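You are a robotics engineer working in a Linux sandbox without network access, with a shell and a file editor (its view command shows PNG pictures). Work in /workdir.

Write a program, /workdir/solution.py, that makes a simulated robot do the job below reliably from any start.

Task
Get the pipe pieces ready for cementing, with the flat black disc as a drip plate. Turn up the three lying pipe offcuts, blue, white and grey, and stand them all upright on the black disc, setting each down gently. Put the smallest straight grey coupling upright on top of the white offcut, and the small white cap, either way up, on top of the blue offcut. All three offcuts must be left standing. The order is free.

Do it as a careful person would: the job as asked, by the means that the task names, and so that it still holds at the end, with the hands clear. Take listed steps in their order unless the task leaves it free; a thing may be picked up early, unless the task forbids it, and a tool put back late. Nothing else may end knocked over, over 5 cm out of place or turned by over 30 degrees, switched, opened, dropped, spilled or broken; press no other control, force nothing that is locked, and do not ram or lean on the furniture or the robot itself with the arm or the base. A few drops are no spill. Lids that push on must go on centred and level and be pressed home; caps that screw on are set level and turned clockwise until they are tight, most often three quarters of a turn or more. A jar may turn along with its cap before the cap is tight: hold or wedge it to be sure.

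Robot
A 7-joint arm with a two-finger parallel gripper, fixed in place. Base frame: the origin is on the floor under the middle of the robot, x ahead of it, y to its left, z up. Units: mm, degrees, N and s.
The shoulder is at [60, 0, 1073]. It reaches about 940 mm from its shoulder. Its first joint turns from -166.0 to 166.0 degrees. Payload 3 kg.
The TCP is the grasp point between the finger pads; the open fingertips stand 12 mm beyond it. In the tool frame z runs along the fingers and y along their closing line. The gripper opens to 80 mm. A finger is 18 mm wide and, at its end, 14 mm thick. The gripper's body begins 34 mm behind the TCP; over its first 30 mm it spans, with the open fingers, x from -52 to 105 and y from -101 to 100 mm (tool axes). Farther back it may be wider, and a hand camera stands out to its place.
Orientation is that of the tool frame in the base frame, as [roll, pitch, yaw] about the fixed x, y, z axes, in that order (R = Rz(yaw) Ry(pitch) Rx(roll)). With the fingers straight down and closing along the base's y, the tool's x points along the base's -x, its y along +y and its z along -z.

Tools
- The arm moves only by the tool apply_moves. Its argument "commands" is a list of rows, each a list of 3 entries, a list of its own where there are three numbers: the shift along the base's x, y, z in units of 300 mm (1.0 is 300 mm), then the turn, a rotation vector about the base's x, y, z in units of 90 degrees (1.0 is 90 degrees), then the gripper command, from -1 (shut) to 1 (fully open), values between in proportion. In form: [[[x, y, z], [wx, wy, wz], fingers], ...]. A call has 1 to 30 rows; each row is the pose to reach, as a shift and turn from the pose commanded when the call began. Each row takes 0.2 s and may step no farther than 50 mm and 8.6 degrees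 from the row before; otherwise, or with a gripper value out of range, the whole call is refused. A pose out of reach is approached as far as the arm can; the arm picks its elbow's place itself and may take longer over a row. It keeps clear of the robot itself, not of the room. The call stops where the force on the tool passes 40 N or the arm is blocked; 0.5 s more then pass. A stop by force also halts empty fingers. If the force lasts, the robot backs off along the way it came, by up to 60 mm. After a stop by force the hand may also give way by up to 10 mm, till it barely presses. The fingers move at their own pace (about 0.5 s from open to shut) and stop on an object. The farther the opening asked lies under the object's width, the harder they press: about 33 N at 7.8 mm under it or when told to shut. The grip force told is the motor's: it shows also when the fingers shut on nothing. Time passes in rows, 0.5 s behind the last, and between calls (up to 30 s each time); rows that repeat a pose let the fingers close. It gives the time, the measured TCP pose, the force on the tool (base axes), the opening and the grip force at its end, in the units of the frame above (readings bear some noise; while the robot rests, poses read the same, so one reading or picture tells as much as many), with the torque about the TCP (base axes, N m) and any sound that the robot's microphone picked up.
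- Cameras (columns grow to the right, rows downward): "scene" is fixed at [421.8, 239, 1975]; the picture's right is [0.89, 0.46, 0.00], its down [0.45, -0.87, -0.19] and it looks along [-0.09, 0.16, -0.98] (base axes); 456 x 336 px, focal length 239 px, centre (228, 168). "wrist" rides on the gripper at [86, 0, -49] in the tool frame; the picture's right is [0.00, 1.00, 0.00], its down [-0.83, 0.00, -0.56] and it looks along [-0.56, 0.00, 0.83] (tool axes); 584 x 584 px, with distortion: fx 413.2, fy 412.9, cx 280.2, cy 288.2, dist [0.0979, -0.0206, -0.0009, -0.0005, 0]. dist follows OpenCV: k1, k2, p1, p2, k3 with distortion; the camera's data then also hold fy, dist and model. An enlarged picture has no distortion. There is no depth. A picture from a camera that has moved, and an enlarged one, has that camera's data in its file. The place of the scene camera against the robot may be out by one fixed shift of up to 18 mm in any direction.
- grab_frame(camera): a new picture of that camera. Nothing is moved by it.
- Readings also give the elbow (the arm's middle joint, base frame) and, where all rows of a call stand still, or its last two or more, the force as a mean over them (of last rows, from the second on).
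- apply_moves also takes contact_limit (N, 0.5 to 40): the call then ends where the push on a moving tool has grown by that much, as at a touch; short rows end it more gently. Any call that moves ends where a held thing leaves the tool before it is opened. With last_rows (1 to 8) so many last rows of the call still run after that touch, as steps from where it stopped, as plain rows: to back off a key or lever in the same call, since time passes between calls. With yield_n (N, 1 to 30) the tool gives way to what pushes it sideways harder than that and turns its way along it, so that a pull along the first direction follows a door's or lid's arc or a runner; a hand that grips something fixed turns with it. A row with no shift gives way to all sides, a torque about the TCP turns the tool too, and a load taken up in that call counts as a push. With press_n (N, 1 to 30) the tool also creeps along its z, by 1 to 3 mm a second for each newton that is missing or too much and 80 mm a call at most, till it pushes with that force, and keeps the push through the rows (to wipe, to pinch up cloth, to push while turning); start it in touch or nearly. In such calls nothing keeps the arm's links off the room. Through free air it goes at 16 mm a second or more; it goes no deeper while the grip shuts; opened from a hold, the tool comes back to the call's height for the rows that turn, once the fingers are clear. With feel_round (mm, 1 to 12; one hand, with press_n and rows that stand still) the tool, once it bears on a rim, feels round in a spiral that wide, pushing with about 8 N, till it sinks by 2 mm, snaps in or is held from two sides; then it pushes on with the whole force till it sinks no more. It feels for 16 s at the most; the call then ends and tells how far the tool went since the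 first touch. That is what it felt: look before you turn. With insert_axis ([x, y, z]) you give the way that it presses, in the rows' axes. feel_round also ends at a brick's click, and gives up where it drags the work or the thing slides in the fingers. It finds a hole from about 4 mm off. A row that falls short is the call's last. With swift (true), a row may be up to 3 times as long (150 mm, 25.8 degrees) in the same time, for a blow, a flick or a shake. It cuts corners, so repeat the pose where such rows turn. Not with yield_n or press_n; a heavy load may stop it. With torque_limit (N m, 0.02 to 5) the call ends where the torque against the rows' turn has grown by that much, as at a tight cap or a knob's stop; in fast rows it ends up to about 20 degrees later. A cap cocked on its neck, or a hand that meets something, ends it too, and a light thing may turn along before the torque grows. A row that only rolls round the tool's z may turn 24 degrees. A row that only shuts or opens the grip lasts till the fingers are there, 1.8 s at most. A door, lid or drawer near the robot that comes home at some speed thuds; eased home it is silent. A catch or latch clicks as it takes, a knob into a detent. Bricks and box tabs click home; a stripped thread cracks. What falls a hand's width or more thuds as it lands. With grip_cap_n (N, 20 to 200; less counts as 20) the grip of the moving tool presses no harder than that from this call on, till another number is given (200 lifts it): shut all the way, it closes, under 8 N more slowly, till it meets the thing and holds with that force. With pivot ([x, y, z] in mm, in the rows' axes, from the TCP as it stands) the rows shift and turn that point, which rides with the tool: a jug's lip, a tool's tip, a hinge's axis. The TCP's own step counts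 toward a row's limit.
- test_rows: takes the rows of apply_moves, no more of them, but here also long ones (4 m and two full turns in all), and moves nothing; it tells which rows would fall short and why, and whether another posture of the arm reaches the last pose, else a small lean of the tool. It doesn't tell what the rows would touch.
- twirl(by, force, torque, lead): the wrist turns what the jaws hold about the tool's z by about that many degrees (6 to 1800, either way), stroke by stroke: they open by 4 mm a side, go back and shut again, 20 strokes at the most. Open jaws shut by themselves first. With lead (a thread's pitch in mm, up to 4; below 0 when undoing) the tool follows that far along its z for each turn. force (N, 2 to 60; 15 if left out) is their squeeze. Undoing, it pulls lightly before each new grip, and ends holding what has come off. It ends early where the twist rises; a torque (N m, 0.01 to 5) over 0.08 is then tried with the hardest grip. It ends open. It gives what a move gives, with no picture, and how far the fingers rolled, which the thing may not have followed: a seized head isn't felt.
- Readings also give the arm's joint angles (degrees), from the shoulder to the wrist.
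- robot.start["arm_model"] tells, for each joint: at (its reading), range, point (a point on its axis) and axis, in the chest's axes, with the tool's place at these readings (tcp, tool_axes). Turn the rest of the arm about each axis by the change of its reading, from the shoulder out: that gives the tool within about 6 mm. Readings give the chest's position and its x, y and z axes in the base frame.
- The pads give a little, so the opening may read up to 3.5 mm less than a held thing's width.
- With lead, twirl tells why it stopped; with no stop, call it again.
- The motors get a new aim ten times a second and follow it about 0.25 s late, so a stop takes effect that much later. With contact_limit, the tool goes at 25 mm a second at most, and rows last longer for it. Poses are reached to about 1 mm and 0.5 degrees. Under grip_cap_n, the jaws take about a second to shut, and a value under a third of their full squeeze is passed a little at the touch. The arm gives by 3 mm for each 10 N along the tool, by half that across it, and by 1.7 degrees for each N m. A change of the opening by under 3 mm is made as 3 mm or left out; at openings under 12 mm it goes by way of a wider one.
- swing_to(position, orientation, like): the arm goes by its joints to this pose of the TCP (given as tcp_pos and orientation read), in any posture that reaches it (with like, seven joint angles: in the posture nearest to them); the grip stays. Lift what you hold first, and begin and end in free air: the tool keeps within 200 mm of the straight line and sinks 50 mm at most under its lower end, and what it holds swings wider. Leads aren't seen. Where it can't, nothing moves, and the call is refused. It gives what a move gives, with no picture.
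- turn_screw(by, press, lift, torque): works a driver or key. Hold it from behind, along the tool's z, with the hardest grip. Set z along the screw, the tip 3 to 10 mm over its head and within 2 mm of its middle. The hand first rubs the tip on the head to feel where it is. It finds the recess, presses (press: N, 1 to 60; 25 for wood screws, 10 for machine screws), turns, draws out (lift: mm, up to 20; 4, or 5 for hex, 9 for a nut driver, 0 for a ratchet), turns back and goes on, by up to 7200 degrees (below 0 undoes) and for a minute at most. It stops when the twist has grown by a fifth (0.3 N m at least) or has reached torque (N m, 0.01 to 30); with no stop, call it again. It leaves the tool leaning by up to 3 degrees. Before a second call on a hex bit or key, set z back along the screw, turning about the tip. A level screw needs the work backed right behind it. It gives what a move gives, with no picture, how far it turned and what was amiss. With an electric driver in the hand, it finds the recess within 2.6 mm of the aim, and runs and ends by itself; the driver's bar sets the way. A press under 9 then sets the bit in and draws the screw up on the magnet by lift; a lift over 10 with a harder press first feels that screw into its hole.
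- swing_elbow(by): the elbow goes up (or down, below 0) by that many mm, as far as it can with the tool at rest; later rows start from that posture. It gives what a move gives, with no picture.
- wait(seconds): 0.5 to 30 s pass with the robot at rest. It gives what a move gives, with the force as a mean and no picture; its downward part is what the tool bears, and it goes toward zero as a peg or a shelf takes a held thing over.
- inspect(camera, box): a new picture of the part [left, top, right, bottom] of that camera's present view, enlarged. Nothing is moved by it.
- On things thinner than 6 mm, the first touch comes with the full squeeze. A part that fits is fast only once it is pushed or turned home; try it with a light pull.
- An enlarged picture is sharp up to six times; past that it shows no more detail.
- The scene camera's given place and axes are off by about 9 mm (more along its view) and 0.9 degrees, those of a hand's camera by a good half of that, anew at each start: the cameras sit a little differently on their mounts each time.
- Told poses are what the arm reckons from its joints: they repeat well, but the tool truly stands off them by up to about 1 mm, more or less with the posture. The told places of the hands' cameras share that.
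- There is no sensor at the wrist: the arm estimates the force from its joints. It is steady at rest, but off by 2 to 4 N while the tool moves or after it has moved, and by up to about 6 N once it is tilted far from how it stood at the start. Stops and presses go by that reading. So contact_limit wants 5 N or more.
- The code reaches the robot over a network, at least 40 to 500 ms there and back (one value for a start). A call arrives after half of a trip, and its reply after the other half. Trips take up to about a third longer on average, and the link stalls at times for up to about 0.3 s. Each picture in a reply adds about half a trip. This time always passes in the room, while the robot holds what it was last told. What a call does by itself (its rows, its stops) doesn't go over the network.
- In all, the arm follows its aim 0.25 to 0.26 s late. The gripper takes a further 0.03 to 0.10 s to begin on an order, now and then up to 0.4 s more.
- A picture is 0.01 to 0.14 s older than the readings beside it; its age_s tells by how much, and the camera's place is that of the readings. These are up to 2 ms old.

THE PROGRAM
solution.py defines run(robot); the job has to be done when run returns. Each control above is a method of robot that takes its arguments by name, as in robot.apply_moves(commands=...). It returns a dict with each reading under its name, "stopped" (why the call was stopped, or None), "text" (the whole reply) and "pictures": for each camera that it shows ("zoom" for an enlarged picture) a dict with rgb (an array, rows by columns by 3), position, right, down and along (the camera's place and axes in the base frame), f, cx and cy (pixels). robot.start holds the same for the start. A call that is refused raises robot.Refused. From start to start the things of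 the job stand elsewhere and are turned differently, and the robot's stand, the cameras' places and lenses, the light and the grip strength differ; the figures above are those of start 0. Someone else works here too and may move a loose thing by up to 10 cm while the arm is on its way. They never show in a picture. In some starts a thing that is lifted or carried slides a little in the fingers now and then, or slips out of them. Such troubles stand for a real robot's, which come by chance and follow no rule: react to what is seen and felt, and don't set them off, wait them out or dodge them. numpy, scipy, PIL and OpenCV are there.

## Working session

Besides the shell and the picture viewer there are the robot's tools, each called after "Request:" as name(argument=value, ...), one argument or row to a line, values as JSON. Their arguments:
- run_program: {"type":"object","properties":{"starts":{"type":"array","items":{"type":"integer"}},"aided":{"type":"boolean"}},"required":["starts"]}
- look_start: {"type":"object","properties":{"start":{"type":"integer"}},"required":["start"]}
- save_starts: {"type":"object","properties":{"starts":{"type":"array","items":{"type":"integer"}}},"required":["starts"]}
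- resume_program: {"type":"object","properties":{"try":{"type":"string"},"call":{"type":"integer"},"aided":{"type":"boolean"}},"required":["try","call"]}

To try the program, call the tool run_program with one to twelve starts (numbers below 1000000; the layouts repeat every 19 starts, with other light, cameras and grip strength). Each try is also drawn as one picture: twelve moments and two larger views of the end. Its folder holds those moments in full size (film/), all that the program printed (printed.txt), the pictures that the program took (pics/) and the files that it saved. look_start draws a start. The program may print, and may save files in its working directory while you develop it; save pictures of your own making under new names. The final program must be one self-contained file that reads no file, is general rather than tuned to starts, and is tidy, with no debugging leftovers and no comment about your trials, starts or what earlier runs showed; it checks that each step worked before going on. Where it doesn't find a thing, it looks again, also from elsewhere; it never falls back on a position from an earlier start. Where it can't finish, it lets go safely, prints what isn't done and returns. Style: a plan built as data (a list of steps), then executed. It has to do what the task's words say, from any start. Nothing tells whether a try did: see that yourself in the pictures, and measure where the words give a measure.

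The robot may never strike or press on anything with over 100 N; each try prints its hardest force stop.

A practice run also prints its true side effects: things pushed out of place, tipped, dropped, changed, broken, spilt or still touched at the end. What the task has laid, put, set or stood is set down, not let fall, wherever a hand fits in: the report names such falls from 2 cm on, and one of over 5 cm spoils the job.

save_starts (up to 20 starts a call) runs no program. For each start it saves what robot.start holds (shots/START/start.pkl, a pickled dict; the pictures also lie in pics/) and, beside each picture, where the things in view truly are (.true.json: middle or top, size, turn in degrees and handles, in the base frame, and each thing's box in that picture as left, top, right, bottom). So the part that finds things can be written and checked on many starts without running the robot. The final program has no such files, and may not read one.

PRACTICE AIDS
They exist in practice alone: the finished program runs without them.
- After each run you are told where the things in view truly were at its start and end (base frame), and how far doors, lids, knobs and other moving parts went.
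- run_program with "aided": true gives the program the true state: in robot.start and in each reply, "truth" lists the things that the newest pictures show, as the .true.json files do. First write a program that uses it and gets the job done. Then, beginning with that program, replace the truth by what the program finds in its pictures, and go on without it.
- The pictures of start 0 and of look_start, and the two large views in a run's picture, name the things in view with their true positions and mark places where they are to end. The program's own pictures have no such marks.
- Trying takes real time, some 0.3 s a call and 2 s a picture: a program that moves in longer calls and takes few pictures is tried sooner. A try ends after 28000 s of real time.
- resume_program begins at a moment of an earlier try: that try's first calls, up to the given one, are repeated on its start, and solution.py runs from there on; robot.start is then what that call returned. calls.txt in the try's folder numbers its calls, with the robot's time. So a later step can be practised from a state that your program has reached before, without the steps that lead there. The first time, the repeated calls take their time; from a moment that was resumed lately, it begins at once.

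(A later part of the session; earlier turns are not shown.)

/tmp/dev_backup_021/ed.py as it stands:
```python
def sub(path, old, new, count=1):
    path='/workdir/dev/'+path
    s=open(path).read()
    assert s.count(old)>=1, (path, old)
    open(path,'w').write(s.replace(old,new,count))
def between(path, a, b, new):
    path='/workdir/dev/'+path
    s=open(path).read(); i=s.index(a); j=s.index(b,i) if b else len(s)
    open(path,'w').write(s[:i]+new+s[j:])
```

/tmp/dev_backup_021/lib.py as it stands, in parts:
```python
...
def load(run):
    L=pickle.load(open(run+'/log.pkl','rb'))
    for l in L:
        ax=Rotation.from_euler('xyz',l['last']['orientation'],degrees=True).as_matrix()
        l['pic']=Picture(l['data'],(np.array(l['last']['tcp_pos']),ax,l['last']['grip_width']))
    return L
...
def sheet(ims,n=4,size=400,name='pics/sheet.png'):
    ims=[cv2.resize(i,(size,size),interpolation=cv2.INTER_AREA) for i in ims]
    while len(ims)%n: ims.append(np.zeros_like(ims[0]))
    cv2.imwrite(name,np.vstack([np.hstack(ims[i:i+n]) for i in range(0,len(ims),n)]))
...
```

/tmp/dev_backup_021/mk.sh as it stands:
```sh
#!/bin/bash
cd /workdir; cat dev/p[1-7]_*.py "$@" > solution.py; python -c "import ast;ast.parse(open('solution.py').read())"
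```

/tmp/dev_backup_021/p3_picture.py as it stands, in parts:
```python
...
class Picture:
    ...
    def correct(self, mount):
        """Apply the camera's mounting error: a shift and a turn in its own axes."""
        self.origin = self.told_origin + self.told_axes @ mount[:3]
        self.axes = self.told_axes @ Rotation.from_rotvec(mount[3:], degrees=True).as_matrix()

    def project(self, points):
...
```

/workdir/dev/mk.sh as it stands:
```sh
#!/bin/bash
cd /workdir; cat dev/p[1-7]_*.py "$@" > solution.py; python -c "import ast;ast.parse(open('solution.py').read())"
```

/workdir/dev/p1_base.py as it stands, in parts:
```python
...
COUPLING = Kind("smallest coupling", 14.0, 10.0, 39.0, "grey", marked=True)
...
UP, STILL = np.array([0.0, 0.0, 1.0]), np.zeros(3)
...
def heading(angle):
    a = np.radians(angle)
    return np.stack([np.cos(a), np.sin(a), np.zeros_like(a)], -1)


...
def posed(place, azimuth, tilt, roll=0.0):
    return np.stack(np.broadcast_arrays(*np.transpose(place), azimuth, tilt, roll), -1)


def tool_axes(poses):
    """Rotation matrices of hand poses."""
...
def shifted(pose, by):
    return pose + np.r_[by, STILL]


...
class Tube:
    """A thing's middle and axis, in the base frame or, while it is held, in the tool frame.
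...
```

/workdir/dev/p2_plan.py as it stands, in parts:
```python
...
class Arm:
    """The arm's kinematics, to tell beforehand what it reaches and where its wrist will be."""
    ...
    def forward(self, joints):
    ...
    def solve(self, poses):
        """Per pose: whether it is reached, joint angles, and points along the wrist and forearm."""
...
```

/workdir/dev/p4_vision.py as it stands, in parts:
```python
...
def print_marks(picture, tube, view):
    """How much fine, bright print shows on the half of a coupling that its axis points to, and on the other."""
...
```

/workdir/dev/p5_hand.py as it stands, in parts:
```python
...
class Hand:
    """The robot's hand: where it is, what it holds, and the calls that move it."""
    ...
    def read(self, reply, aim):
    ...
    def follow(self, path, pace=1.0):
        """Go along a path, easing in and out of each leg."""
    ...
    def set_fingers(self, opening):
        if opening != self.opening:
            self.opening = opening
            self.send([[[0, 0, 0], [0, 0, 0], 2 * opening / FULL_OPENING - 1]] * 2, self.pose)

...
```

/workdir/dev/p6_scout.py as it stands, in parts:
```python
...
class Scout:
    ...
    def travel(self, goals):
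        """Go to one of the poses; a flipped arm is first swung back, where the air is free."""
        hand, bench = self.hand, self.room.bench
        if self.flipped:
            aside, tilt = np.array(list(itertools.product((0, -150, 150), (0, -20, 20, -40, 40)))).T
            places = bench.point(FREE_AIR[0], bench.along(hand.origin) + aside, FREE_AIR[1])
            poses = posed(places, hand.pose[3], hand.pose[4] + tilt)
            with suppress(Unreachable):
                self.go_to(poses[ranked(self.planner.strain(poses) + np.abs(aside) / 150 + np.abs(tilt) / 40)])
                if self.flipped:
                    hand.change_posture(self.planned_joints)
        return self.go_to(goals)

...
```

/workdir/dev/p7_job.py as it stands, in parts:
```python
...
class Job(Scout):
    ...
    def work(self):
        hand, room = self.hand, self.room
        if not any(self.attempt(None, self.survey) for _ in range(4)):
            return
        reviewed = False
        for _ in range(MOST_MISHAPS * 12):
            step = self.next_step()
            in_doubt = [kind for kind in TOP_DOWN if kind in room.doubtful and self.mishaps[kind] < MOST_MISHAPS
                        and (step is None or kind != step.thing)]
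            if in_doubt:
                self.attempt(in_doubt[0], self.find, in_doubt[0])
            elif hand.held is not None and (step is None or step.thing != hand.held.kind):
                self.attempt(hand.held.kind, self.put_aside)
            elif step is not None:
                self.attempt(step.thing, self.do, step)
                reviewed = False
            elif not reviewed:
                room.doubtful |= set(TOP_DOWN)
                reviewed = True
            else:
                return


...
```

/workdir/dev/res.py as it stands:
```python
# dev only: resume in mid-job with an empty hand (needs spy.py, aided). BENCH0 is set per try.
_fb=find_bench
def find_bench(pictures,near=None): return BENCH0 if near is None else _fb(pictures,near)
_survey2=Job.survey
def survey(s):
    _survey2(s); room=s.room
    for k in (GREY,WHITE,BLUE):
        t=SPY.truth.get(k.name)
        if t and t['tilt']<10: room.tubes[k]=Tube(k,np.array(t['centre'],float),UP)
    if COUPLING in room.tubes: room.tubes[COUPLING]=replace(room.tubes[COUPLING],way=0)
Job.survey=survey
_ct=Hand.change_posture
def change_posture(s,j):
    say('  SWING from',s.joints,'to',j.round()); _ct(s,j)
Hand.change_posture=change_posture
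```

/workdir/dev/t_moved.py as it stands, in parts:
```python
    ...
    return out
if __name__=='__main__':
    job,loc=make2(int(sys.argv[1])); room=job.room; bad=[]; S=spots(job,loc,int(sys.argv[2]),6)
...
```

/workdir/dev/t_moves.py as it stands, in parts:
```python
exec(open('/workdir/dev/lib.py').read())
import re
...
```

```bash
cd /workdir; grep -v TEST runs/025_start305/moves.txt | cut -c1-170 | sed -n 12,40p; cat > /tmp/h.py <<'EOF'
def run(robot):
    hand=Hand(robot); arm=Arm(robot.start); hand.opening=0.; hand.pose[3]=218.
    def st(): print('  at',hand.pose.round(),hand.joints)
    def sw(pose,like=None):
        j=arm.solve(pose[None])[1][0] if like is None else like
        ang=Rotation.from_matrix(tool_axes(pose)).as_euler('xyz',degrees=True)
        tr=np.linspace(hand.joints,j,21); tcp=arm.forward(tr)[0]; d=tcp-np.linspace(tcp[0],tcp[-1],21)
        print('swing to',pose.round(),j.round(),'linear dev',np.linalg.norm(d,axis=1).max().round(),'sink',(tcp[:,2].min()-min(tcp[0,2],tcp[-1,2])).round())
        try:
            r=robot.swing_to(position=pose[:3].tolist(),orientation=ang.tolist(),like=j.tolist()); hand.pose=pose; hand.read(r,pose); print('  OK',r['time_s'],r['stopped']); st(); return True
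        except robot.Refused as e: print('  refused',e)
    st()
    hand.follow([hand.pose,shifted(hand.pose,-70*heading(45.)+20*UP)]); st()
    p=hand.pose.copy()
    for q in (shifted(p,60*UP),shifted(p,100*UP)+np.array([0,0,0,0,38,0]),shifted(p,100*UP)+np.array([0,0,0,-180,38,0])):
        if sw(q): break
EOF
dev/mk.sh /tmp/h.py
```

```text
  PIC 1 put_aside/set_down
  LOAD white cap s=0.49 change=[0.  0.1 0. ] 0.0 err [ 0.4  0.6 -0.9] tilt 1/0
     419.3 3 [481.1, 305.7, 1110.0] [-179.7, -37.8, 37.5] [0.1, 0.2, -2.4] 33.0 [133, 7, -106, 114, -157, -32, -23]  
  SWING from [ 133.3    7.2 -105.7  113.9 -157.2  -32.1  -23.3] to [  37.  -19.   -1.  148.    4.   13. -185.]
  TROUBLE found no clear way
> 419.3 put_aside/set_down
  PIC 2 put_aside/set_down
  LOAD white cap s=0.48 change=[0.  0.  0.1] 0.0 err [ 0.8  0.5 -0.9] tilt 1/0
  TROUBLE found no place for the white cap
     432.7 3 [481.0, 305.6, 1110.0] [179.8, -38.1, 37.8] [0.1, -0.2, -0.4] 33.0 [130, 10, -105, 115, -150, -33, -30]  
  SWING from [ 130.4   10.2 -105.3  114.9 -150.4  -32.6  -29.6] to [  37.  -19.   -1.  149.    3.   13. -184.]
     435.6 8 [470.5, 299.2, 976.1] [180.0, -37.7, 37.7] [0.9, -0.6, -1.0] 32.6 [71, 2, -48, 139, -104, -11, -87]  
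     436.7 swing_elbow [470.4, 299.6, 976.3] [-179.9, -37.7, 37.6] [0.9, -0.5, -1.4] 32.6 [71, 2, -48, 139, -104, -11, -87]  [('out of reach, approached as far as the arm
     441.7 21 [469.5, 300.2, 936.2] [180.0, -37.8, 37.7] [0.6, -0.7, -1.9] 32.6 [-1, 9, 30, 132, -144, -4, -46]  
     446.7 21 [470.7, 299.5, 896.0] [180.0, -37.8, 37.7] [0.5, -0.3, -0.3] 32.6 [-8, 15, 37, 132, -147, 2, -46]  
     449.9 21 [470.3, 300.2, 877.5] [180.0, -37.8, 37.7] [0.2, 0.6, -0.6] 32.6 [-8, 18, 37, 133, -149, 5, -45] stopped in row 12: the force on the tool changed by as much
     451.1 2 [470.3, 300.3, 877.4] [180.0, -37.8, 37.6] [0.2, 0.5, -0.5] 46.8 [-8, 18, 37, 133, -149, 5, -45]  
     452.9 5 [434.8, 272.0, 894.2] [180.0, -37.8, 37.6] [0.6, 0.3, -0.1] 46.8 [-28, 12, 57, 140, -154, 5, -39]  
  TROUBLE the white cap had to be put down askew
> 452.9 recover
     454.7 5 [434.9, 272.2, 944.3] [-179.9, -37.7, 37.6] [0.1, 0.3, -1.7] 46.8 [-54, 4, 83, 138, -157, -4, -31]  
> 454.7 find white cap
     484.0 5 [498.9, 340.4, 943.4] [-180.0, -37.6, 37.7] [0.6, -1.1, -1.7] 46.8 [-12, 15, 40, 132, -104, 1, -90]  
     486.4 8 [438.9, 483.9, 1053.5] [-179.9, -45.4, 46.1] [1.5, 0.0, -2.1] 46.8 [-4, 7, 49, 129, -73, 3, -112]  
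     487.4 swing_elbow [438.9, 483.8, 1053.6] [-179.9, -45.5, 46.1] [1.6, 0.1, -2.0] 46.8 [-4, 7, 49, 129, -73, 3, -112]  [('out of reach, approached as far as the arm ca
     489.8 7 [367.3, 422.1, 1117.7] [-179.9, -17.8, 37.7] [0.9, 0.7, -1.0] 46.8 [9, -20, 43, 133, 13, 45, -173]  
     491.2 swing_elbow [367.7, 422.1, 1117.7] [-179.9, -17.8, 37.7] [0.0, -0.2, -0.6] 46.8 [21, -17, 32, 133, 6, 45, -168]  [('out of reach, approached as far as the arm 
     492.6 3 [369.0, 418.2, 1110.0] [-179.9, -17.8, 37.7] [0.7, -0.7, 0.0] 46.8 [21, -17, 32, 134, 7, 44, -168]  
     495.1 7 [492.2, 316.7, 1040.4] [179.9, -9.9, 36.4] [0.5, -0.1, 0.4] 46.8 [14, -5, 22, 132, 3, 43, -182]  
```

Request:
resume_program(
  try="021_start305",
  call=251,
)

```text
start 305: the program ran to its end; ended at 402 s after 4 calls; force stops 0; side effects: end cap is still touched; picture: runs/026_start305/film.png
truly, at the start (base frame, mm): pipe offcut middle [438.0, 354.0, 875.0], turned -45.0 degrees; reactor disc middle [617.0, 482.0, 863.0], turned 40.0 degrees; pipe coupling middle [163.0, 729.0, 884.0], turned -136.0 degrees; pipe offcut middle [566.0, 240.0, 875.0], turned -45.0 degrees; pipe offcut middle [668.0, 103.0, 875.0], turned -45.0 degrees; end cap middle [518.0, 403.0, 868.0], turned -21.0 degrees; parts tray middle [283.0, 665.0, 915.0], turned -132.0 degrees; pipe coupling middle [220.0, 686.0, 892.0], turned -131.0 degrees; pipe coupling middle [129.0, 681.0, 887.0], turned -121.0 degrees; pipe elbow middle [382.0, 659.0, 883.0], turned -122.0 degrees
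truly, at the end (base frame, mm): pipe offcut middle [575.0, 497.0, 917.0], turned -32.0 degrees; reactor disc middle [617.0, 482.0, 863.0], turned 40.0 degrees; pipe coupling middle [577.0, 496.0, 987.0], turned 156.0 degrees; pipe offcut middle [638.0, 499.0, 907.0], turned -52.0 degrees; pipe offcut middle [625.0, 438.0, 932.0], turned 146.0 degrees; end cap middle [538.0, 363.0, 1041.0], turned -24.0 degrees; flare nut middle [767.0, 541.0, 1214.0], turned 101.0 degrees; small parts bin middle [767.0, 541.0, 1230.0], turned -135.0 degrees; cable gland middle [689.0, 619.0, 1219.0], turned 168.0 degrees; small parts bin middle [689.0, 619.0, 1230.0], turned -135.0 degrees; small parts bin middle [845.0, 463.0, 1230.0], turned -135.0 degrees; pipe elbow middle [382.0, 659.0, 883.0], turned -122.0 degrees; parts tray middle [283.0, 665.0, 915.0], turned -132.0 degrees; thread tape middle [534.0, 774.0, 1182.0], turned 169.0 degrees; small parts bin middle [534.0, 774.0, 1200.0], turned -135.0 degrees
  at [ 588.  412. 1031.  218.  -38.    0.] [  50.6   29.5  -19.8   83.6 -160.2  -31.3  -14.7]
  at [ 538.  362. 1051.  218.  -38.   -0.] [  63.9   16.7  -35.7  102.5 -151.3  -28.2  -26.5]
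swing to [ 538.  362. 1111.  218.  -38.   -0.] [  38.   -5.   -0.  134.    3.   13. -183.] linear dev 112.0 sink 0.0
  refused it found no way there; nothing moved
swing to [ 538.  362. 1151.  218.    0.   -0.] [  37.    7.    0.   98.    0.   75. -181.] linear dev 188.0 sink 0.0
  refused it found no way there; nothing moved
swing to [ 538.  362. 1151.   38.    0.   -0.] [37.  7. -0. 98. -0. 75. -1.] linear dev 187.0 sink 0.0
  refused it found no way there; nothing moved
```

```bash
cd /workdir; cat > /tmp/h.py <<'EOF'
def run(robot):
    hand=Hand(robot); arm=Arm(robot.start); hand.opening=0.; hand.pose[3]=218.
    def st(): print('  at',hand.pose.round(),hand.joints)
    def sw(pose,like=None,use=True):
        j=arm.solve(pose[None])[1][0] if like is None else like
        ang=Rotation.from_matrix(tool_axes(pose)).as_euler('xyz',degrees=True)
        tr=np.linspace(hand.joints,j,21); tcp=arm.forward(tr)[0]; d=tcp-np.linspace(tcp[0],tcp[-1],21)
        print('swing to',pose.round(),j.round(),use,'dev',np.linalg.norm(d,axis=1).max().round(),'sink',(tcp[:,2].min()-min(tcp[0,2],tcp[-1,2])).round())
        try:
            r=robot.swing_to(position=pose[:3].tolist(),orientation=ang.tolist(),**({'like':j.tolist()} if use else {})); hand.pose=pose; hand.read(r,pose); print('  OK',r['time_s'],r['stopped']); st(); return True
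        except robot.Refused as e: print('  refused',e)
    hand.follow([hand.pose,shifted(hand.pose,-70*heading(45.)+20*UP)]); st()
    p=hand.pose.copy()
    sw(shifted(p,10*UP),hand.joints)
    sw(shifted(p,60*UP),use=False)
    p=hand.pose.copy()
    for q in (posed(np.array([420.,300,1150]),218,-20),posed(np.array([420.,300,1150]),128,0),posed(np.array([420.,300,1150]),38,0),posed(np.array([380.,280,1250]),38,0),posed(np.array([380.,280,1250]),128,0)):
        sw(q)
EOF
dev/mk.sh /tmp/h.py
```

```text
(no output)
```

Request:
resume_program(
  try="021_start305",
  call=251,
)

```text
start 305: the program ran to its end; ended at 404 s after 8 calls; force stops 0; side effects: end cap is still touched; picture: runs/027_start305/film.png
truly, at the start (base frame, mm): pipe offcut middle [438.0, 354.0, 875.0], turned -45.0 degrees; reactor disc middle [617.0, 482.0, 863.0], turned 40.0 degrees; pipe coupling middle [163.0, 729.0, 884.0], turned -136.0 degrees; pipe offcut middle [566.0, 240.0, 875.0], turned -45.0 degrees; pipe offcut middle [668.0, 103.0, 875.0], turned -45.0 degrees; end cap middle [518.0, 403.0, 868.0], turned -21.0 degrees; parts tray middle [283.0, 665.0, 915.0], turned -132.0 degrees; pipe coupling middle [220.0, 686.0, 892.0], turned -131.0 degrees; pipe coupling middle [129.0, 681.0, 887.0], turned -121.0 degrees; pipe elbow middle [382.0, 659.0, 883.0], turned -122.0 degrees
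truly, at the end (base frame, mm): pipe offcut middle [575.0, 497.0, 917.0], turned -32.0 degrees; reactor disc middle [617.0, 482.0, 863.0], turned 40.0 degrees; pipe coupling middle [577.0, 496.0, 987.0], turned 156.0 degrees; pipe offcut middle [638.0, 499.0, 907.0], turned -52.0 degrees; pipe offcut middle [625.0, 438.0, 932.0], turned 146.0 degrees; end cap middle [538.0, 363.0, 1051.0], turned -24.0 degrees; flare nut middle [767.0, 541.0, 1214.0], turned 101.0 degrees; small parts bin middle [767.0, 541.0, 1230.0], turned -135.0 degrees; cable gland middle [689.0, 619.0, 1219.0], turned 168.0 degrees; small parts bin middle [689.0, 619.0, 1230.0], turned -135.0 degrees; small parts bin middle [845.0, 463.0, 1230.0], turned -135.0 degrees; pipe elbow middle [382.0, 659.0, 883.0], turned -122.0 degrees; thread tape middle [534.0, 774.0, 1182.0], turned 169.0 degrees; parts tray middle [283.0, 665.0, 915.0], turned -132.0 degrees; small parts bin middle [534.0, 774.0, 1200.0], turned -135.0 degrees
  at [ 538.  362. 1051.  218.  -38.   -0.] [  63.9   16.7  -35.7  102.5 -151.3  -28.2  -26.5]
swing to [ 538.  362. 1061.  218.  -38.   -0.] [  64.   17.  -36.  102. -151.  -28.  -26.] True dev 0.0 sink 0.0
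  OK 402.3 None
  at [ 538.  363. 1061.  218.  -38.   -0.] [  64.9   16.5  -36.7  101.3 -152.5  -29.6  -25.1]
swing to [ 538.  362. 1111.  218.  -38.   -0.] [  38.   -5.   -0.  134.    3.   13. -183.] False dev 115.0 sink 0.0
  refused it found no way there; nothing moved
swing to [ 420.  300. 1150.  218.  -20.    0.] [  40.  -27.    0.  141.   -1.   46. -178.] True dev 155.0 sink 0.0
  refused it found no way there; nothing moved
swing to [ 420.  300. 1150.  128.    0.    0.] [ 40. -16.   0. 125.  -0.  72. -88.] True dev 191.0 sink 0.0
  refused it found no way there; nothing moved
swing to [ 420.  300. 1150.   38.    0.    0.] [ 40. -16.   0. 125.  -0.  72.   2.] True dev 191.0 sink 0.0
  refused it found no way there; nothing moved
swing to [ 380.  280. 1250.   38.    0.    0.] [ 41. -24.   0. 117.  -0.  87.   3.] True dev 226.0 sink 0.0
  refused it found no way there; nothing moved
swing to [ 380.  280. 1250.  128.    0.    0.] [ 41. -24.   0. 117.  -0.  87. -87.] True dev 226.0 sink 0.0
  refused it found no way there; nothing moved
```

```bash
cd /workdir; cat > /tmp/h.py <<'EOF'
def run(robot):
    hand=Hand(robot); arm=Arm(robot.start)
    def st(): print('  at',hand.pose.round(),hand.joints)
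    def sw(pose,like=None):
        j=arm.solve(pose[None])[1][0] if like is None else np.array(like,float)
        ang=Rotation.from_matrix(tool_axes(pose)).as_euler('xyz',degrees=True)
        tr=np.linspace(hand.joints,j,21); tcp=arm.forward(tr)[0]; d=tcp-np.linspace(tcp[0],tcp[-1],21)
        print('swing to',pose.round(),j.round(),'dev',np.linalg.norm(d,axis=1).max().round(),'sink',(tcp[:,2].min()-min(tcp[0,2],tcp[-1,2])).round())
        try:
            r=robot.swing_to(position=pose[:3].tolist(),orientation=ang.tolist(),like=j.tolist()); hand.pose=pose; hand.read(r,pose); print('  OK',r['time_s'],r['stopped']); st(); return True
        except robot.Refused as e: print('  refused',e)
    st()
    p=posed(np.array([560.,0,1150]),0,45)
    sw(p); j=hand.joints.copy()
    sw(p,j+np.array([0,15,0,-25,150,-35,-150])); sw(p)
    p=posed(np.array([560.,0,1150]),0,60)
    sw(p); j=hand.joints.copy()
    sw(p,j+np.array([0,15,0,-25,150,-10,-150])); sw(p)
    sw(p,j+np.array([0,0,0,0,80,0,-80])); sw(p)
    p=posed(np.array([600.,0,1100]),0,0); sw(p); j=hand.joints.copy()
    sw(p,j*np.array([1,-1,1,1,1,1,1])+np.array([-150,0,150,0,0,0,0])); sw(p)
EOF
dev/mk.sh /tmp/h.py
```

```text
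(no output)
```

Request:
resume_program(
  try="021_start305",
  call=1,
)

```text
start 305: the program ran to its end; ended at 38 s after 11 calls; force stops 0; side effects: none; picture: runs/028_start305/film.png
truly, at the start (base frame, mm): pipe offcut middle [438.0, 354.0, 875.0], turned -45.0 degrees; reactor disc middle [617.0, 482.0, 863.0], turned 40.0 degrees; pipe coupling middle [163.0, 729.0, 884.0], turned -136.0 degrees; pipe offcut middle [566.0, 240.0, 875.0], turned -45.0 degrees; pipe offcut middle [668.0, 103.0, 875.0], turned -45.0 degrees; end cap middle [518.0, 403.0, 868.0], turned -21.0 degrees; parts tray middle [283.0, 665.0, 915.0], turned -132.0 degrees; pipe coupling middle [220.0, 686.0, 892.0], turned -131.0 degrees; pipe coupling middle [129.0, 681.0, 887.0], turned -121.0 degrees; pipe elbow middle [382.0, 659.0, 883.0], turned -122.0 degrees
truly, at the end (base frame, mm): pipe offcut middle [438.0, 354.0, 875.0], turned -45.0 degrees; reactor disc middle [617.0, 482.0, 863.0], turned 40.0 degrees; pipe coupling middle [163.0, 729.0, 884.0], turned -136.0 degrees; pipe offcut middle [566.0, 240.0, 875.0], turned -45.0 degrees; pipe offcut middle [668.0, 103.0, 875.0], turned -45.0 degrees; end cap middle [518.0, 403.0, 868.0], turned -21.0 degrees
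 0.] [ 67.6 -18.1   1.6 117.7   0.5  80.4  69. ]
swing to [ 560.    0. 1150.    0.   45.    0.] [  0. -27.   0. 153.  -0.   9.   0.] dev 109.0 sink 0.0
  OK 4.0 None
  at [ 560.   -0. 1150.    0.   45.    0.] [  0.8 -26.6  -0.9 152.5  -0.2   9.4   0. ]
swing to [ 560.    0. 1150.    0.   45.    0.] [   1.  -12.   -1.  128.  150.  -26. -150.] dev 108.0 sink 0.0
  OK 8.8 None
  at [ 560.    0. 1150.    0.   45.    0.] [  34.6  -12.3  -27.3  119.2  159.8  -27.8 -160.4]
swing to [ 560.    0. 1150.    0.   45.    0.] [  0. -27.   0. 153.  -0.   9.   0.] dev 122.0 sink 0.0
  OK 13.6 None
  at [ 560.   -0. 1150.   -0.   45.    0.] [-1.000e-01 -2.670e+01  2.000e-01  1.526e+02  7.000e-01  9.200e+00
 -5.000e-01]
swing to [ 560.    0. 1150.    0.   60.    0.] [ -0. -23.   0. 159.   0. -16.  -0.] dev 3.0 sink -1.0
  OK 15.1 None
  at [ 560.   -0. 1150.    0.   60.   -0.] [ -0.2 -23.5   0.3 159.3   0.7 -15.6  -0.7]
swing to [ 560.    0. 1150.    0.   60.    0.] [  -0.   -8.    0.  134.  151.  -26. -151.] dev 118.0 sink 0.0
  OK 19.3 None
  at [ 5.60e+02 -1.00e+00  1.15e+03 -0.00e+00  6.00e+01 -0.00e+00] [  -7.5  -20.    16.2  135.6  136.8   -6.  -128.4]
swing to [ 560.    0. 1150.    0.   60.    0.] [ -0. -23.   0. 159.   0. -16.  -0.] dev 82.0 sink 0.0
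  OK 23.5 None
  at [ 560.   -0. 1150.   -0.   60.    0.] [-5.000e-01 -2.340e+01  6.000e-01  1.594e+02  3.000e-01 -1.600e+01
  1.000e-01]
swing to [ 560.    0. 1150.    0.   60.    0.] [ -0. -24.   0. 159.  81. -16. -81.] dev 33.0 sink 0.0
  OK 25.8 None
  at [ 560.   -0. 1150.    0.   60.    0.] [ 29.  -22.9 -14.8 153.7  53.9 -19.9 -49.5]
swing to [ 560.    0. 1150.    0.   60.    0.] [ -0. -23.   0. 159.   0. -16.  -0.] dev 18.0 sink 0.0
  OK 28.1 None
  at [ 560.    0. 1150.   -0.   60.   -0.] [  2.3 -23.4  -0.5 159.2   6.3 -15.8  -5.3]
swing to [ 600.    0. 1100.    0.    0.    0.] [  0.  -3.   0. 117.  -0.  65.   0.] dev 35.0 sink -1.0
  OK 30.9 None
  at [ 600.    0. 1100.    0.    0.   -0.] [ 1.000e-01 -2.600e+00 -1.000e-01  1.174e+02  0.000e+00  6.500e+01
 -1.000e-01]
swing to [ 600.    0. 1100.    0.    0.    0.] [-150.    3.  150.  117.    0.   65.   -0.] dev 23.0 sink -22.0
  OK 35.9 None
  at [ 600.   -0. 1100.    0.   -0.    0.] [ 41.   -3.4 -40.3 117.2  -2.3  65.3   1.6]
swing to [ 600.    0. 1100.    0.    0.    0.] [  0.  -3.   0. 117.  -0.  65.   0.] dev 2.0 sink 0.0
  OK 38.1 None
  at [ 600.   -0. 1100.    0.   -0.    0.] [ 6.200e+00 -2.600e+00 -6.200e+00  1.172e+02 -3.000e-01  6.530e+01
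  1.000e-01]
```

```bash
cd /workdir; cat > /tmp/h0.py <<'EOF'
np.set_printoptions(suppress=True)
def tools(robot,hand,arm):
    def st(): print('  at',hand.pose.round(),hand.joints)
    def sw(pose,like=None):
        j=arm.solve(pose[None])[1][0] if like is None else np.array(like,float)
        ang=Rotation.from_matrix(tool_axes(pose)).as_euler('xyz',degrees=True)
        tr=np.linspace(hand.joints,j,21); tcp=arm.forward(tr)[0]; d=tcp-np.linspace(tcp[0],tcp[-1],21)
        print('to',pose.round(),j.round(),'dev',np.linalg.norm(d,axis=1).max().round(),end=' ')
        try:
            r=robot.swing_to(position=pose[:3].tolist(),orientation=ang.tolist(),like=j.tolist()); hand.pose=pose; hand.read(r,pose); print('OK',r['stopped'],hand.joints.round()); return True
        except robot.Refused as e: print('REFUSED')
    return st,sw
EOF
cat > /tmp/h.py <<'EOF'
def run(robot):
    hand=Hand(robot); arm=Arm(robot.start); st,sw=tools(robot,hand,arm)
    p=posed(np.array([538.,362,1061]),218,-38)
    sw(posed(np.array([480.,300,1120]),128,0)); sw(p)
    sw(p,[64.9,16.5,-36.7,101.3,-152.5,-29.6,-25.1]); sw(p)
    p=posed(np.array([480.,300,1080]),218,-45); sw(p)
    sw(p,[64.9,6.5,-36.7,115.3,-152.5,-25.6,-25.1]); sw(p)
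    p=posed(np.array([560.,0,1080]),180,-45); sw(p)
    sw(p,[24.9,6.5,-36.7,115.3,-152.5,-25.6,-25.1]); sw(p)
    hand.set_fingers(0.)
    sw(p,[24.9,6.5,-36.7,115.3,-152.5,-25.6,-25.1]); sw(p)
EOF
dev/mk.sh /tmp/h0.py /tmp/h.py
```

```text
(no output)
```

Request:
resume_program(
  try="021_start305",
  call=1,
)

```text
start 305: the program ran to its end; ended at 51 s after 13 calls; force stops 0; side effects: none; picture: runs/029_start305/film.png
truly, at the start (base frame, mm): pipe offcut middle [438.0, 354.0, 875.0], turned -45.0 degrees; reactor disc middle [617.0, 482.0, 863.0], turned 40.0 degrees; pipe coupling middle [163.0, 729.0, 884.0], turned -136.0 degrees; pipe offcut middle [566.0, 240.0, 875.0], turned -45.0 degrees; pipe offcut middle [668.0, 103.0, 875.0], turned -45.0 degrees; end cap middle [518.0, 403.0, 868.0], turned -21.0 degrees; parts tray middle [283.0, 665.0, 915.0], turned -132.0 degrees; pipe coupling middle [220.0, 686.0, 892.0], turned -131.0 degrees; pipe coupling middle [129.0, 681.0, 887.0], turned -121.0 degrees; pipe elbow middle [382.0, 659.0, 883.0], turned -122.0 degrees
truly, at the end (base frame, mm): pipe offcut middle [438.0, 354.0, 875.0], turned -45.0 degrees; reactor disc middle [617.0, 482.0, 863.0], turned 40.0 degrees; pipe coupling middle [163.0, 729.0, 884.0], turned -136.0 degrees; pipe offcut middle [566.0, 240.0, 875.0], turned -45.0 degrees; pipe offcut middle [668.0, 103.0, 875.0], turned -45.0 degrees; end cap middle [518.0, 403.0, 868.0], turned -21.0 degrees
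to [ 480.  300. 1120.  128.    0.    0.] [ 36.  -7.   0. 120.  -0.  68. -92.] dev 25.0 OK None [ 37.  -7.  -2. 120.  -0.  68. -93.]
to [ 538.  362. 1061.  218.  -38.    0.] [  38.   -1.   -0.  137.    3.    6. -184.] dev 20.0 OK None [  41.   -1.   -4.  137.    3.    6. -183.]
to [ 538.  362. 1061.  218.  -38.    0.] [  65.   16.  -37.  101. -152.  -30.  -25.] dev 116.0 OK None [  66.   16.  -38.  102. -152.  -29.  -26.]
to [ 538.  362. 1061.  218.  -38.    0.] [  38.   -1.   -0.  137.    3.    6. -184.] dev 114.0 OK None [  44.   -1.   -7.  137.    2.    6. -183.]
to [ 480.  300. 1080.  218.  -45.    0.] [  43.  -16.   -6.  155.    6.   -4. -188.] dev 3.0 OK None [  44.  -16.   -8.  155.    3.   -4. -186.]
to [ 480.  300. 1080.  218.  -45.    0.] [  65.    6.  -37.  115. -152.  -26.  -25.] dev 117.0 OK None [  26.   -5.    4.  124. -158.  -17.  -27.]
to [ 480.  300. 1080.  218.  -45.    0.] [  43.  -16.   -6.  155.    6.   -4. -188.] dev 112.0 OK None [  43.  -16.   -6.  155.    7.   -4. -189.]
to [ 560.    0. 1080.  180.  -45.    0.] [  -0.  -19.    0.  158.   -0.   -4. -180.] dev 25.0 OK None [   0.  -19.   -1.  158.   -4.   -4. -177.]
to [ 560.    0. 1080.  180.  -45.    0.] [  25.    6.  -37.  115. -152.  -26.  -25.] dev 113.0 OK None [ -37.  -10.   26.  130. -143.  -18.  -40.]
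to [ 560.    0. 1080.  180.  -45.    0.] [  -0.  -19.    0.  158.   -0.   -4. -180.] dev 90.0 OK None [   1.  -19.   -2.  158.   -5.   -4. -176.]
to [ 560.    0. 1080.  180.  -45.    0.] [  25.    6.  -37.  115. -152.  -26.  -25.] dev 111.0 OK None [ -38.  -10.   28.  129. -143.  -18.  -39.]
to [ 560.    0. 1080.  180.  -45.    0.] [  -0.  -19.    0.  158.   -0.   -4. -180.] dev 91.0 OK None [   1.  -19.   -4.  158.   -9.   -4. -173.]
```

```bash
cd /workdir; cat > /tmp/e.py <<'EOF'
import sys; sys.path.insert(0,'/workdir/dev')
from ed import *
sub('p6_scout.py','''        """Go to one of the poses; a flipped arm is first swung back, where the air is free."""
        hand, bench = self.hand, self.room.bench
        if self.flipped:
''','''        """Go to one of the poses; a flipped arm with an empty hand is first swung back, where the air is free."""
        hand, bench = self.hand, self.room.bench
        if hand.held is None and self.flipped:
''')
sub('p6_scout.py','''        if self.flipped:
            self.travel(goal[None])
''','''        if hand.held is None and self.flipped:
            self.travel(goal[None])
''')
sub('p7_job.py','''(step is None or step.thing != hand.held.kind):''','''(step is None or step.thing != hand.held.kind or self.flipped):''')
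EOF
python /tmp/e.py; echo "BENCH0=Bench(0.,436.)" > /tmp/b.py; dev/mk.sh dev/spy.py dev/res.py /tmp/b.py
```

```text
(no output)
```

Request:
resume_program(
  try="021_start300",
  call=350,
  aided=true,
)

```text
start 300: the program ran to its end; ended at 1027 s after 409 calls; force stops 0; side effects: none; picture: runs/030_start300/film.png
truly, at the start (base frame, mm): pipe offcut middle [560.0, -160.0, 875.0], turned -90.0 degrees; reactor disc middle [818.0, -453.0, 863.0], turned 117.0 degrees; pipe coupling middle [631.0, 301.0, 884.0], turned 179.0 degrees; pipe offcut middle [570.0, -330.0, 875.0], turned -90.0 degrees; pipe offcut middle [545.0, -500.0, 875.0], turned -90.0 degrees; end cap middle [650.0, -327.0, 868.0], turned -34.0 degrees
truly, at the end (base frame, mm): pipe offcut middle [804.0, -408.0, 917.0], turned -7.0 degrees; reactor disc middle [818.0, -453.0, 863.0], turned 117.0 degrees; pipe coupling middle [805.0, -408.0, 987.0], turned 29.0 degrees; pipe offcut middle [844.0, -467.0, 907.0], turned 59.0 degrees; pipe offcut middle [777.0, -472.0, 932.0], turned -15.0 degrees; end cap middle [779.0, -471.0, 1005.0], turned -177.0 degrees; thread tape middle [925.0, -370.0, 1212.0], turned -64.0 degrees; small parts bin middle [925.0, -370.0, 1230.0], turned -180.0 degrees; flare nut middle [925.0, -260.0, 1214.0], turned 56.0 degrees; small parts bin middle [925.0, -260.0, 1230.0], turned -180.0 degrees; cable gland middle [925.0, -150.0, 1219.0], turned 123.0 degrees; small parts bin middle [925.0, -150.0, 1230.0], turned -180.0 degrees
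Trying again: the white offcut has moved.
Trying again: the white offcut has moved.
Trying again: the white offcut has moved.
Trying again: the smallest coupling is no longer in the fingers.
robot time 1027.2 pictures 68
```

```bash
cd /workdir; grep -E "^>|TROUBLE|WAY|MARKS|SWING|TEST|TRUTH|GRIP" $(ls -d runs/*_start300 | tail -1)/moves.txt | cut -c1-170 | head -90; echo "BENCH0=Bench(45.,386.)" > /tmp/b.py; dev/mk.sh dev/spy.py dev/res.py /tmp/b.py
```

```text
> 0 survey
> 470.6 survey/find white cap
> 483.3 survey/calibrate
> 517.0 find white offcut
> 534.9 choose_grip white offcut white offcut
  GRIP (Grip(lean=35, depth=20.0, opening=46.0), array([ 818., -410.,  940.,  -58.,   35.,    0.]))
> 534.9 pick white offcut
> 555.2 pick white offcut/find white offcut
  TROUBLE the white offcut has moved
> 567.0 recover
> 567.0 find white offcut
> 569.8 choose_grip white offcut white offcut
  GRIP (Grip(lean=35, depth=20.0, opening=46.0), array([ 826., -413.,  940.,  -66.,   35.,    0.]))
> 569.8 pick white offcut
> 581.1 pick white offcut/find white offcut
  TROUBLE the white offcut has moved
> 597.5 recover
> 597.5 find white offcut
> 600.9 choose_grip white offcut white offcut
  GRIP (Grip(lean=35, depth=20.0, opening=46.0), array([ 818., -409.,  940.,  -51.,   35.,    0.]))
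> 600.9 pick white offcut
> 613.4 pick white offcut/find white offcut
  TROUBLE the white offcut has moved
> 623.7 recover
> 623.7 find white cap
> 627.5 choose_grip white cap white cap
  GRIP (Grip(lean=-38, depth=np.float64(-1.497082321211586), opening=48.0), array([ 650., -326.,  877.,  -66.,  -38.,    0.]))
> 627.5 pick white cap
> 639.5 set_down blue offcut
> 674.0 find white offcut
> 678.6 choose_grip white offcut white offcut
  GRIP (Grip(lean=35, depth=20.0, opening=46.0), array([ 818., -411.,  940.,  -73.,   35.,    0.]))
> 678.6 pick white offcut
> 701.7 pick white offcut/find white offcut
> 738.5 set_down black disc
> 756.8 find white offcut
> 761.4 find smallest coupling
  WAY 0 [0. 0. 1.] {'tilt': 180, 'yaw': -25.0}
> 780.0 read_way_up smallest coupling
  MARKS [0.043 0.043]
  MARKS [0.016 0.011]
  WAY 0 [0. 0. 1.] {'tilt': 180, 'yaw': -25.0}
> 794.7 choose_grip smallest coupling smallest coupling
  GRIP (Grip(lean=25, depth=11.142857142857142, opening=42.0), array([765., -69., 888.,  92.,  25.,   0.]))
> 794.7 pick smallest coupling
> 807.3 put_aside
> 807.3 put_aside/set_down
> 832.1 find smallest coupling
  WAY 0 [0. 0. 1.] {'tilt': 180, 'yaw': -135.0}
> 837.6 read_way_up smallest coupling
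  MARKS [0.009 0.15 ]
  MARKS [0.024 0.018]
  MARKS [0.004 0.673]
  WAY -1 [0. 0. 1.] {'tilt': 180, 'yaw': -135.0}
> 861.9 choose_grip smallest coupling smallest coupling
  GRIP (Grip(lean=39, depth=1.1142857142857143, opening=36.0), array([ 645., -195.,  898.,  147.,   39.,    0.]))
> 861.9 pick smallest coupling
> 874.2 put_aside
> 874.2 put_aside/set_down
> 905.0 find smallest coupling
  WAY -1 [ 0.2  -0.98  0.  ] {'tilt': 90, 'yaw': 12.0}
> 910.0 choose_grip smallest coupling smallest coupling
  GRIP (Grip(lean=-60, depth=11.142857142857142, opening=42.0), array([ 641., -184.,  877.,  -79.,   30.,    0.]))
> 910.0 pick smallest coupling
> 923.3 set_down white offcut
  TROUBLE the smallest coupling is no longer in the fingers
> 931.3 recover
> 931.3 find smallest coupling
  TRUTH moved smallest coupling [562.0, -272.0, 912.0] -> [721.0, -467.0, 880.0] 0
  WAY 0 [0. 0. 1.] {'tilt': 0, 'yaw': 51.0}
> 970.2 read_way_up smallest coupling
  MARKS [0.091 0.   ]
  MARKS [0.238 0.151]
  MARKS [0.276 0.088]
  WAY 1 [0. 0. 1.] {'tilt': 0, 'yaw': 51.0}
> 986.4 choose_grip smallest coupling smallest coupling
  GRIP (Grip(lean=25, depth=11.142857142857142, opening=42.0), array([ 721., -468.,  888.,   -5.,   25.,    0.]))
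> 986.4 pick smallest coupling
> 998.9 set_down white offcut
> 1022.3 find white cap
```

Request:
resume_program(
  try="021_start309",
  call=273,
  aided=true,
)

```text
start 309: the program ran to its end; ended at 1033 s after 331 calls; force stops 0; side effects: none; picture: runs/031_start309/film.png
truly, at the start (base frame, mm): pipe offcut middle [438.0, 283.0, 875.0], turned -45.0 degrees; reactor disc middle [767.0, 320.0, 863.0], turned 17.0 degrees; pipe coupling middle [163.0, 659.0, 884.0], turned -136.0 degrees; pipe offcut middle [566.0, 170.0, 875.0], turned -45.0 degrees; pipe offcut middle [668.0, 32.0, 875.0], turned -45.0 degrees; end cap middle [608.0, 101.0, 868.0], turned 81.0 degrees; pipe coupling middle [129.0, 610.0, 887.0], turned -121.0 degrees; pipe coupling middle [220.0, 615.0, 892.0], turned -131.0 degrees; parts tray middle [283.0, 594.0, 915.0], turned -132.0 degrees; pipe elbow middle [382.0, 588.0, 883.0], turned -122.0 degrees; pipe elbow middle [318.0, 655.0, 880.0], turned -138.0 degrees
truly, at the end (base frame, mm): pipe offcut middle [730.0, 345.0, 917.0], turned -38.0 degrees; reactor disc middle [767.0, 320.0, 863.0], turned 17.0 degrees; pipe coupling middle [728.0, 344.0, 987.0], turned -161.0 degrees; pipe offcut middle [793.0, 331.0, 907.0], turned -66.0 degrees; pipe offcut middle [759.0, 274.0, 932.0], turned -68.0 degrees; end cap middle [759.0, 276.0, 1005.0], turned -14.0 degrees; thread tape middle [845.0, 393.0, 1212.0], turned -19.0 degrees; small parts bin middle [845.0, 393.0, 1230.0], turned -135.0 degrees; flare nut middle [767.0, 470.0, 1214.0], turned 101.0 degrees; small parts bin middle [767.0, 470.0, 1230.0], turned -135.0 degrees; cable gland middle [689.0, 548.0, 1219.0], turned 168.0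 degrees; small parts bin middle [689.0, 548.0, 1230.0], turned -135.0 degrees
Trying again: the smallest coupling is no longer in the fingers.
robot time 1032.2 pictures 58
```

```bash
cd /workdir; grep -E "^>|TROUBLE|WAY|MARKS|SWING|TEST|TRUTH|GRIP" $(ls -d runs/*_start309 | tail -1)/moves.txt | cut -c1-170 | head -90
```

```text
> 0 survey
> 492.6 survey/find white cap
> 507.1 survey/calibrate
> 547.5 find grey offcut
> 591.9 find white offcut
> 596.3 choose_grip white offcut white offcut
  GRIP (Grip(lean=35, depth=20.0, opening=46.0), array([734., 345., 940., -18.,  35.,   0.]))
> 596.3 pick white offcut
> 618.3 pick white offcut/find white offcut
> 650.9 set_down black disc
> 671.3 find blue offcut
> 677.8 choose_grip blue offcut blue offcut
  GRIP (Grip(lean=35, depth=20.0, opening=46.0), array([769., 278., 970.,  21.,  35.,   0.]))
> 677.8 pick blue offcut
> 692.4 set_down black disc
> 713.6 find smallest coupling
  WAY 0 [-0.96  0.29  0.  ] {'tilt': 92, 'yaw': -107.0}
> 721.0 read_way_up smallest coupling
  MARKS [0.115 0.141]
  MARKS [0.198 0.24 ]
  MARKS [0.099 0.043]
  WAY 0 [-0.95  0.31  0.  ] {'tilt': 92, 'yaw': -107.0}
> 740.3 choose_grip smallest coupling smallest coupling
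  GRIP (Grip(lean=38, depth=7.799999999999999, opening=37.0), array([489., 332., 877., -18., -52.,   0.]))
> 740.3 pick smallest coupling
> 771.7 put_aside
> 771.7 put_aside/set_down
> 807.5 find smallest coupling
  WAY 0 [0. 0. 1.] {'tilt': 180, 'yaw': 97.0}
> 822.1 read_way_up smallest coupling
  MARKS [0. 0.]
  MARKS [0.    0.228]
  WAY -1 [0. 0. 1.] {'tilt': 180, 'yaw': 97.0}
> 835.7 choose_grip smallest coupling smallest coupling
  GRIP (Grip(lean=39, depth=1.1142857142857143, opening=36.0), array([507., 335., 898., 187.,  39.,   0.]))
> 835.7 pick smallest coupling
> 854.9 put_aside
> 854.9 put_aside/set_down
  TROUBLE the smallest coupling is no longer in the fingers
  TROUBLE the smallest coupling is no longer in the fingers
> 869.9 recover
> 869.9 find smallest coupling
  WAY 0 [-0.15  0.99  0.  ] {'tilt': 92, 'yaw': -5.0}
> 887.0 find white cap
> 892.9 choose_grip white cap white cap
  GRIP (Grip(lean=-38, depth=np.float64(-1.497082321211586), opening=48.0), array([608., 101., 877.,  25., -38.,   0.]))
> 892.9 pick white cap
> 911.8 set_down blue offcut
> 937.2 find smallest coupling
  WAY 0 [-0.15  0.99  0.  ] {'tilt': 92, 'yaw': -5.0}
> 950.6 read_way_up smallest coupling
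  MARKS [0.082 0.174]
  MARKS [0.001 0.315]
  WAY -1 [-0.17  0.99  0.  ] {'tilt': 92, 'yaw': -5.0}
> 969.6 choose_grip smallest coupling smallest coupling
  GRIP (Grip(lean=42, depth=11.142857142857142, opening=42.0), array([461., 356., 877., -80., -48.,   0.]))
> 969.6 pick smallest coupling
> 995.8 set_down white offcut
> 1025.7 find white cap
```

```bash
cd /workdir; cat > dev/t_marks.py <<'EOF'
exec(open('/workdir/dev/lib.py').read())
def cases():
    out=[]
    for run in sorted(glob.glob('/workdir/runs/0*/log.pkl')):
        if int(run.split('/')[-2][:3])<13: continue
        for i,l in enumerate(load(run[:-8])):
            if 'read_way_up' in l['tag'] and l.get('sights'):
                n,c,a=l['sights'][-1]; l['pic'].correct(l['mount']); t=l['truth'].get(COUPLING.name)
                out.append((run.split('/')[-2][:3]+':'+str(i),l['pic'],Tube(COUPLING,c,a),t))
    return out
if __name__=='__main__':
    ims=[]
    for name,p,t,tr in cases():
        u,v=p.project(t.centre).astype(int); im=np.ascontiguousarray(np.pad(p.data['rgb'],((90,90),(90,90),(0,0)))[v:v+180,u:u+180,::-1])
        im=cv2.resize((255*(im/255.)**.6).astype(np.uint8),(240,240),interpolation=cv2.INTER_CUBIC); m=print_marks(p,t,p.open_view)
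        e=(p.project(t.top)-(u-90,v-90))*240/180; cv2.circle(im,tuple(e.astype(int)),2,(0,255,0),-1)
        cv2.putText(im,f"{name} {m[0]:.2f} {m[1]:.2f} t{tr['tilt']}",(2,14),0,0.45,(0,255,255),1); ims.append(im)
    print(len(ims)); sheet(ims,6,240)
EOF
python dev/t_marks.py
```

```text
25
```

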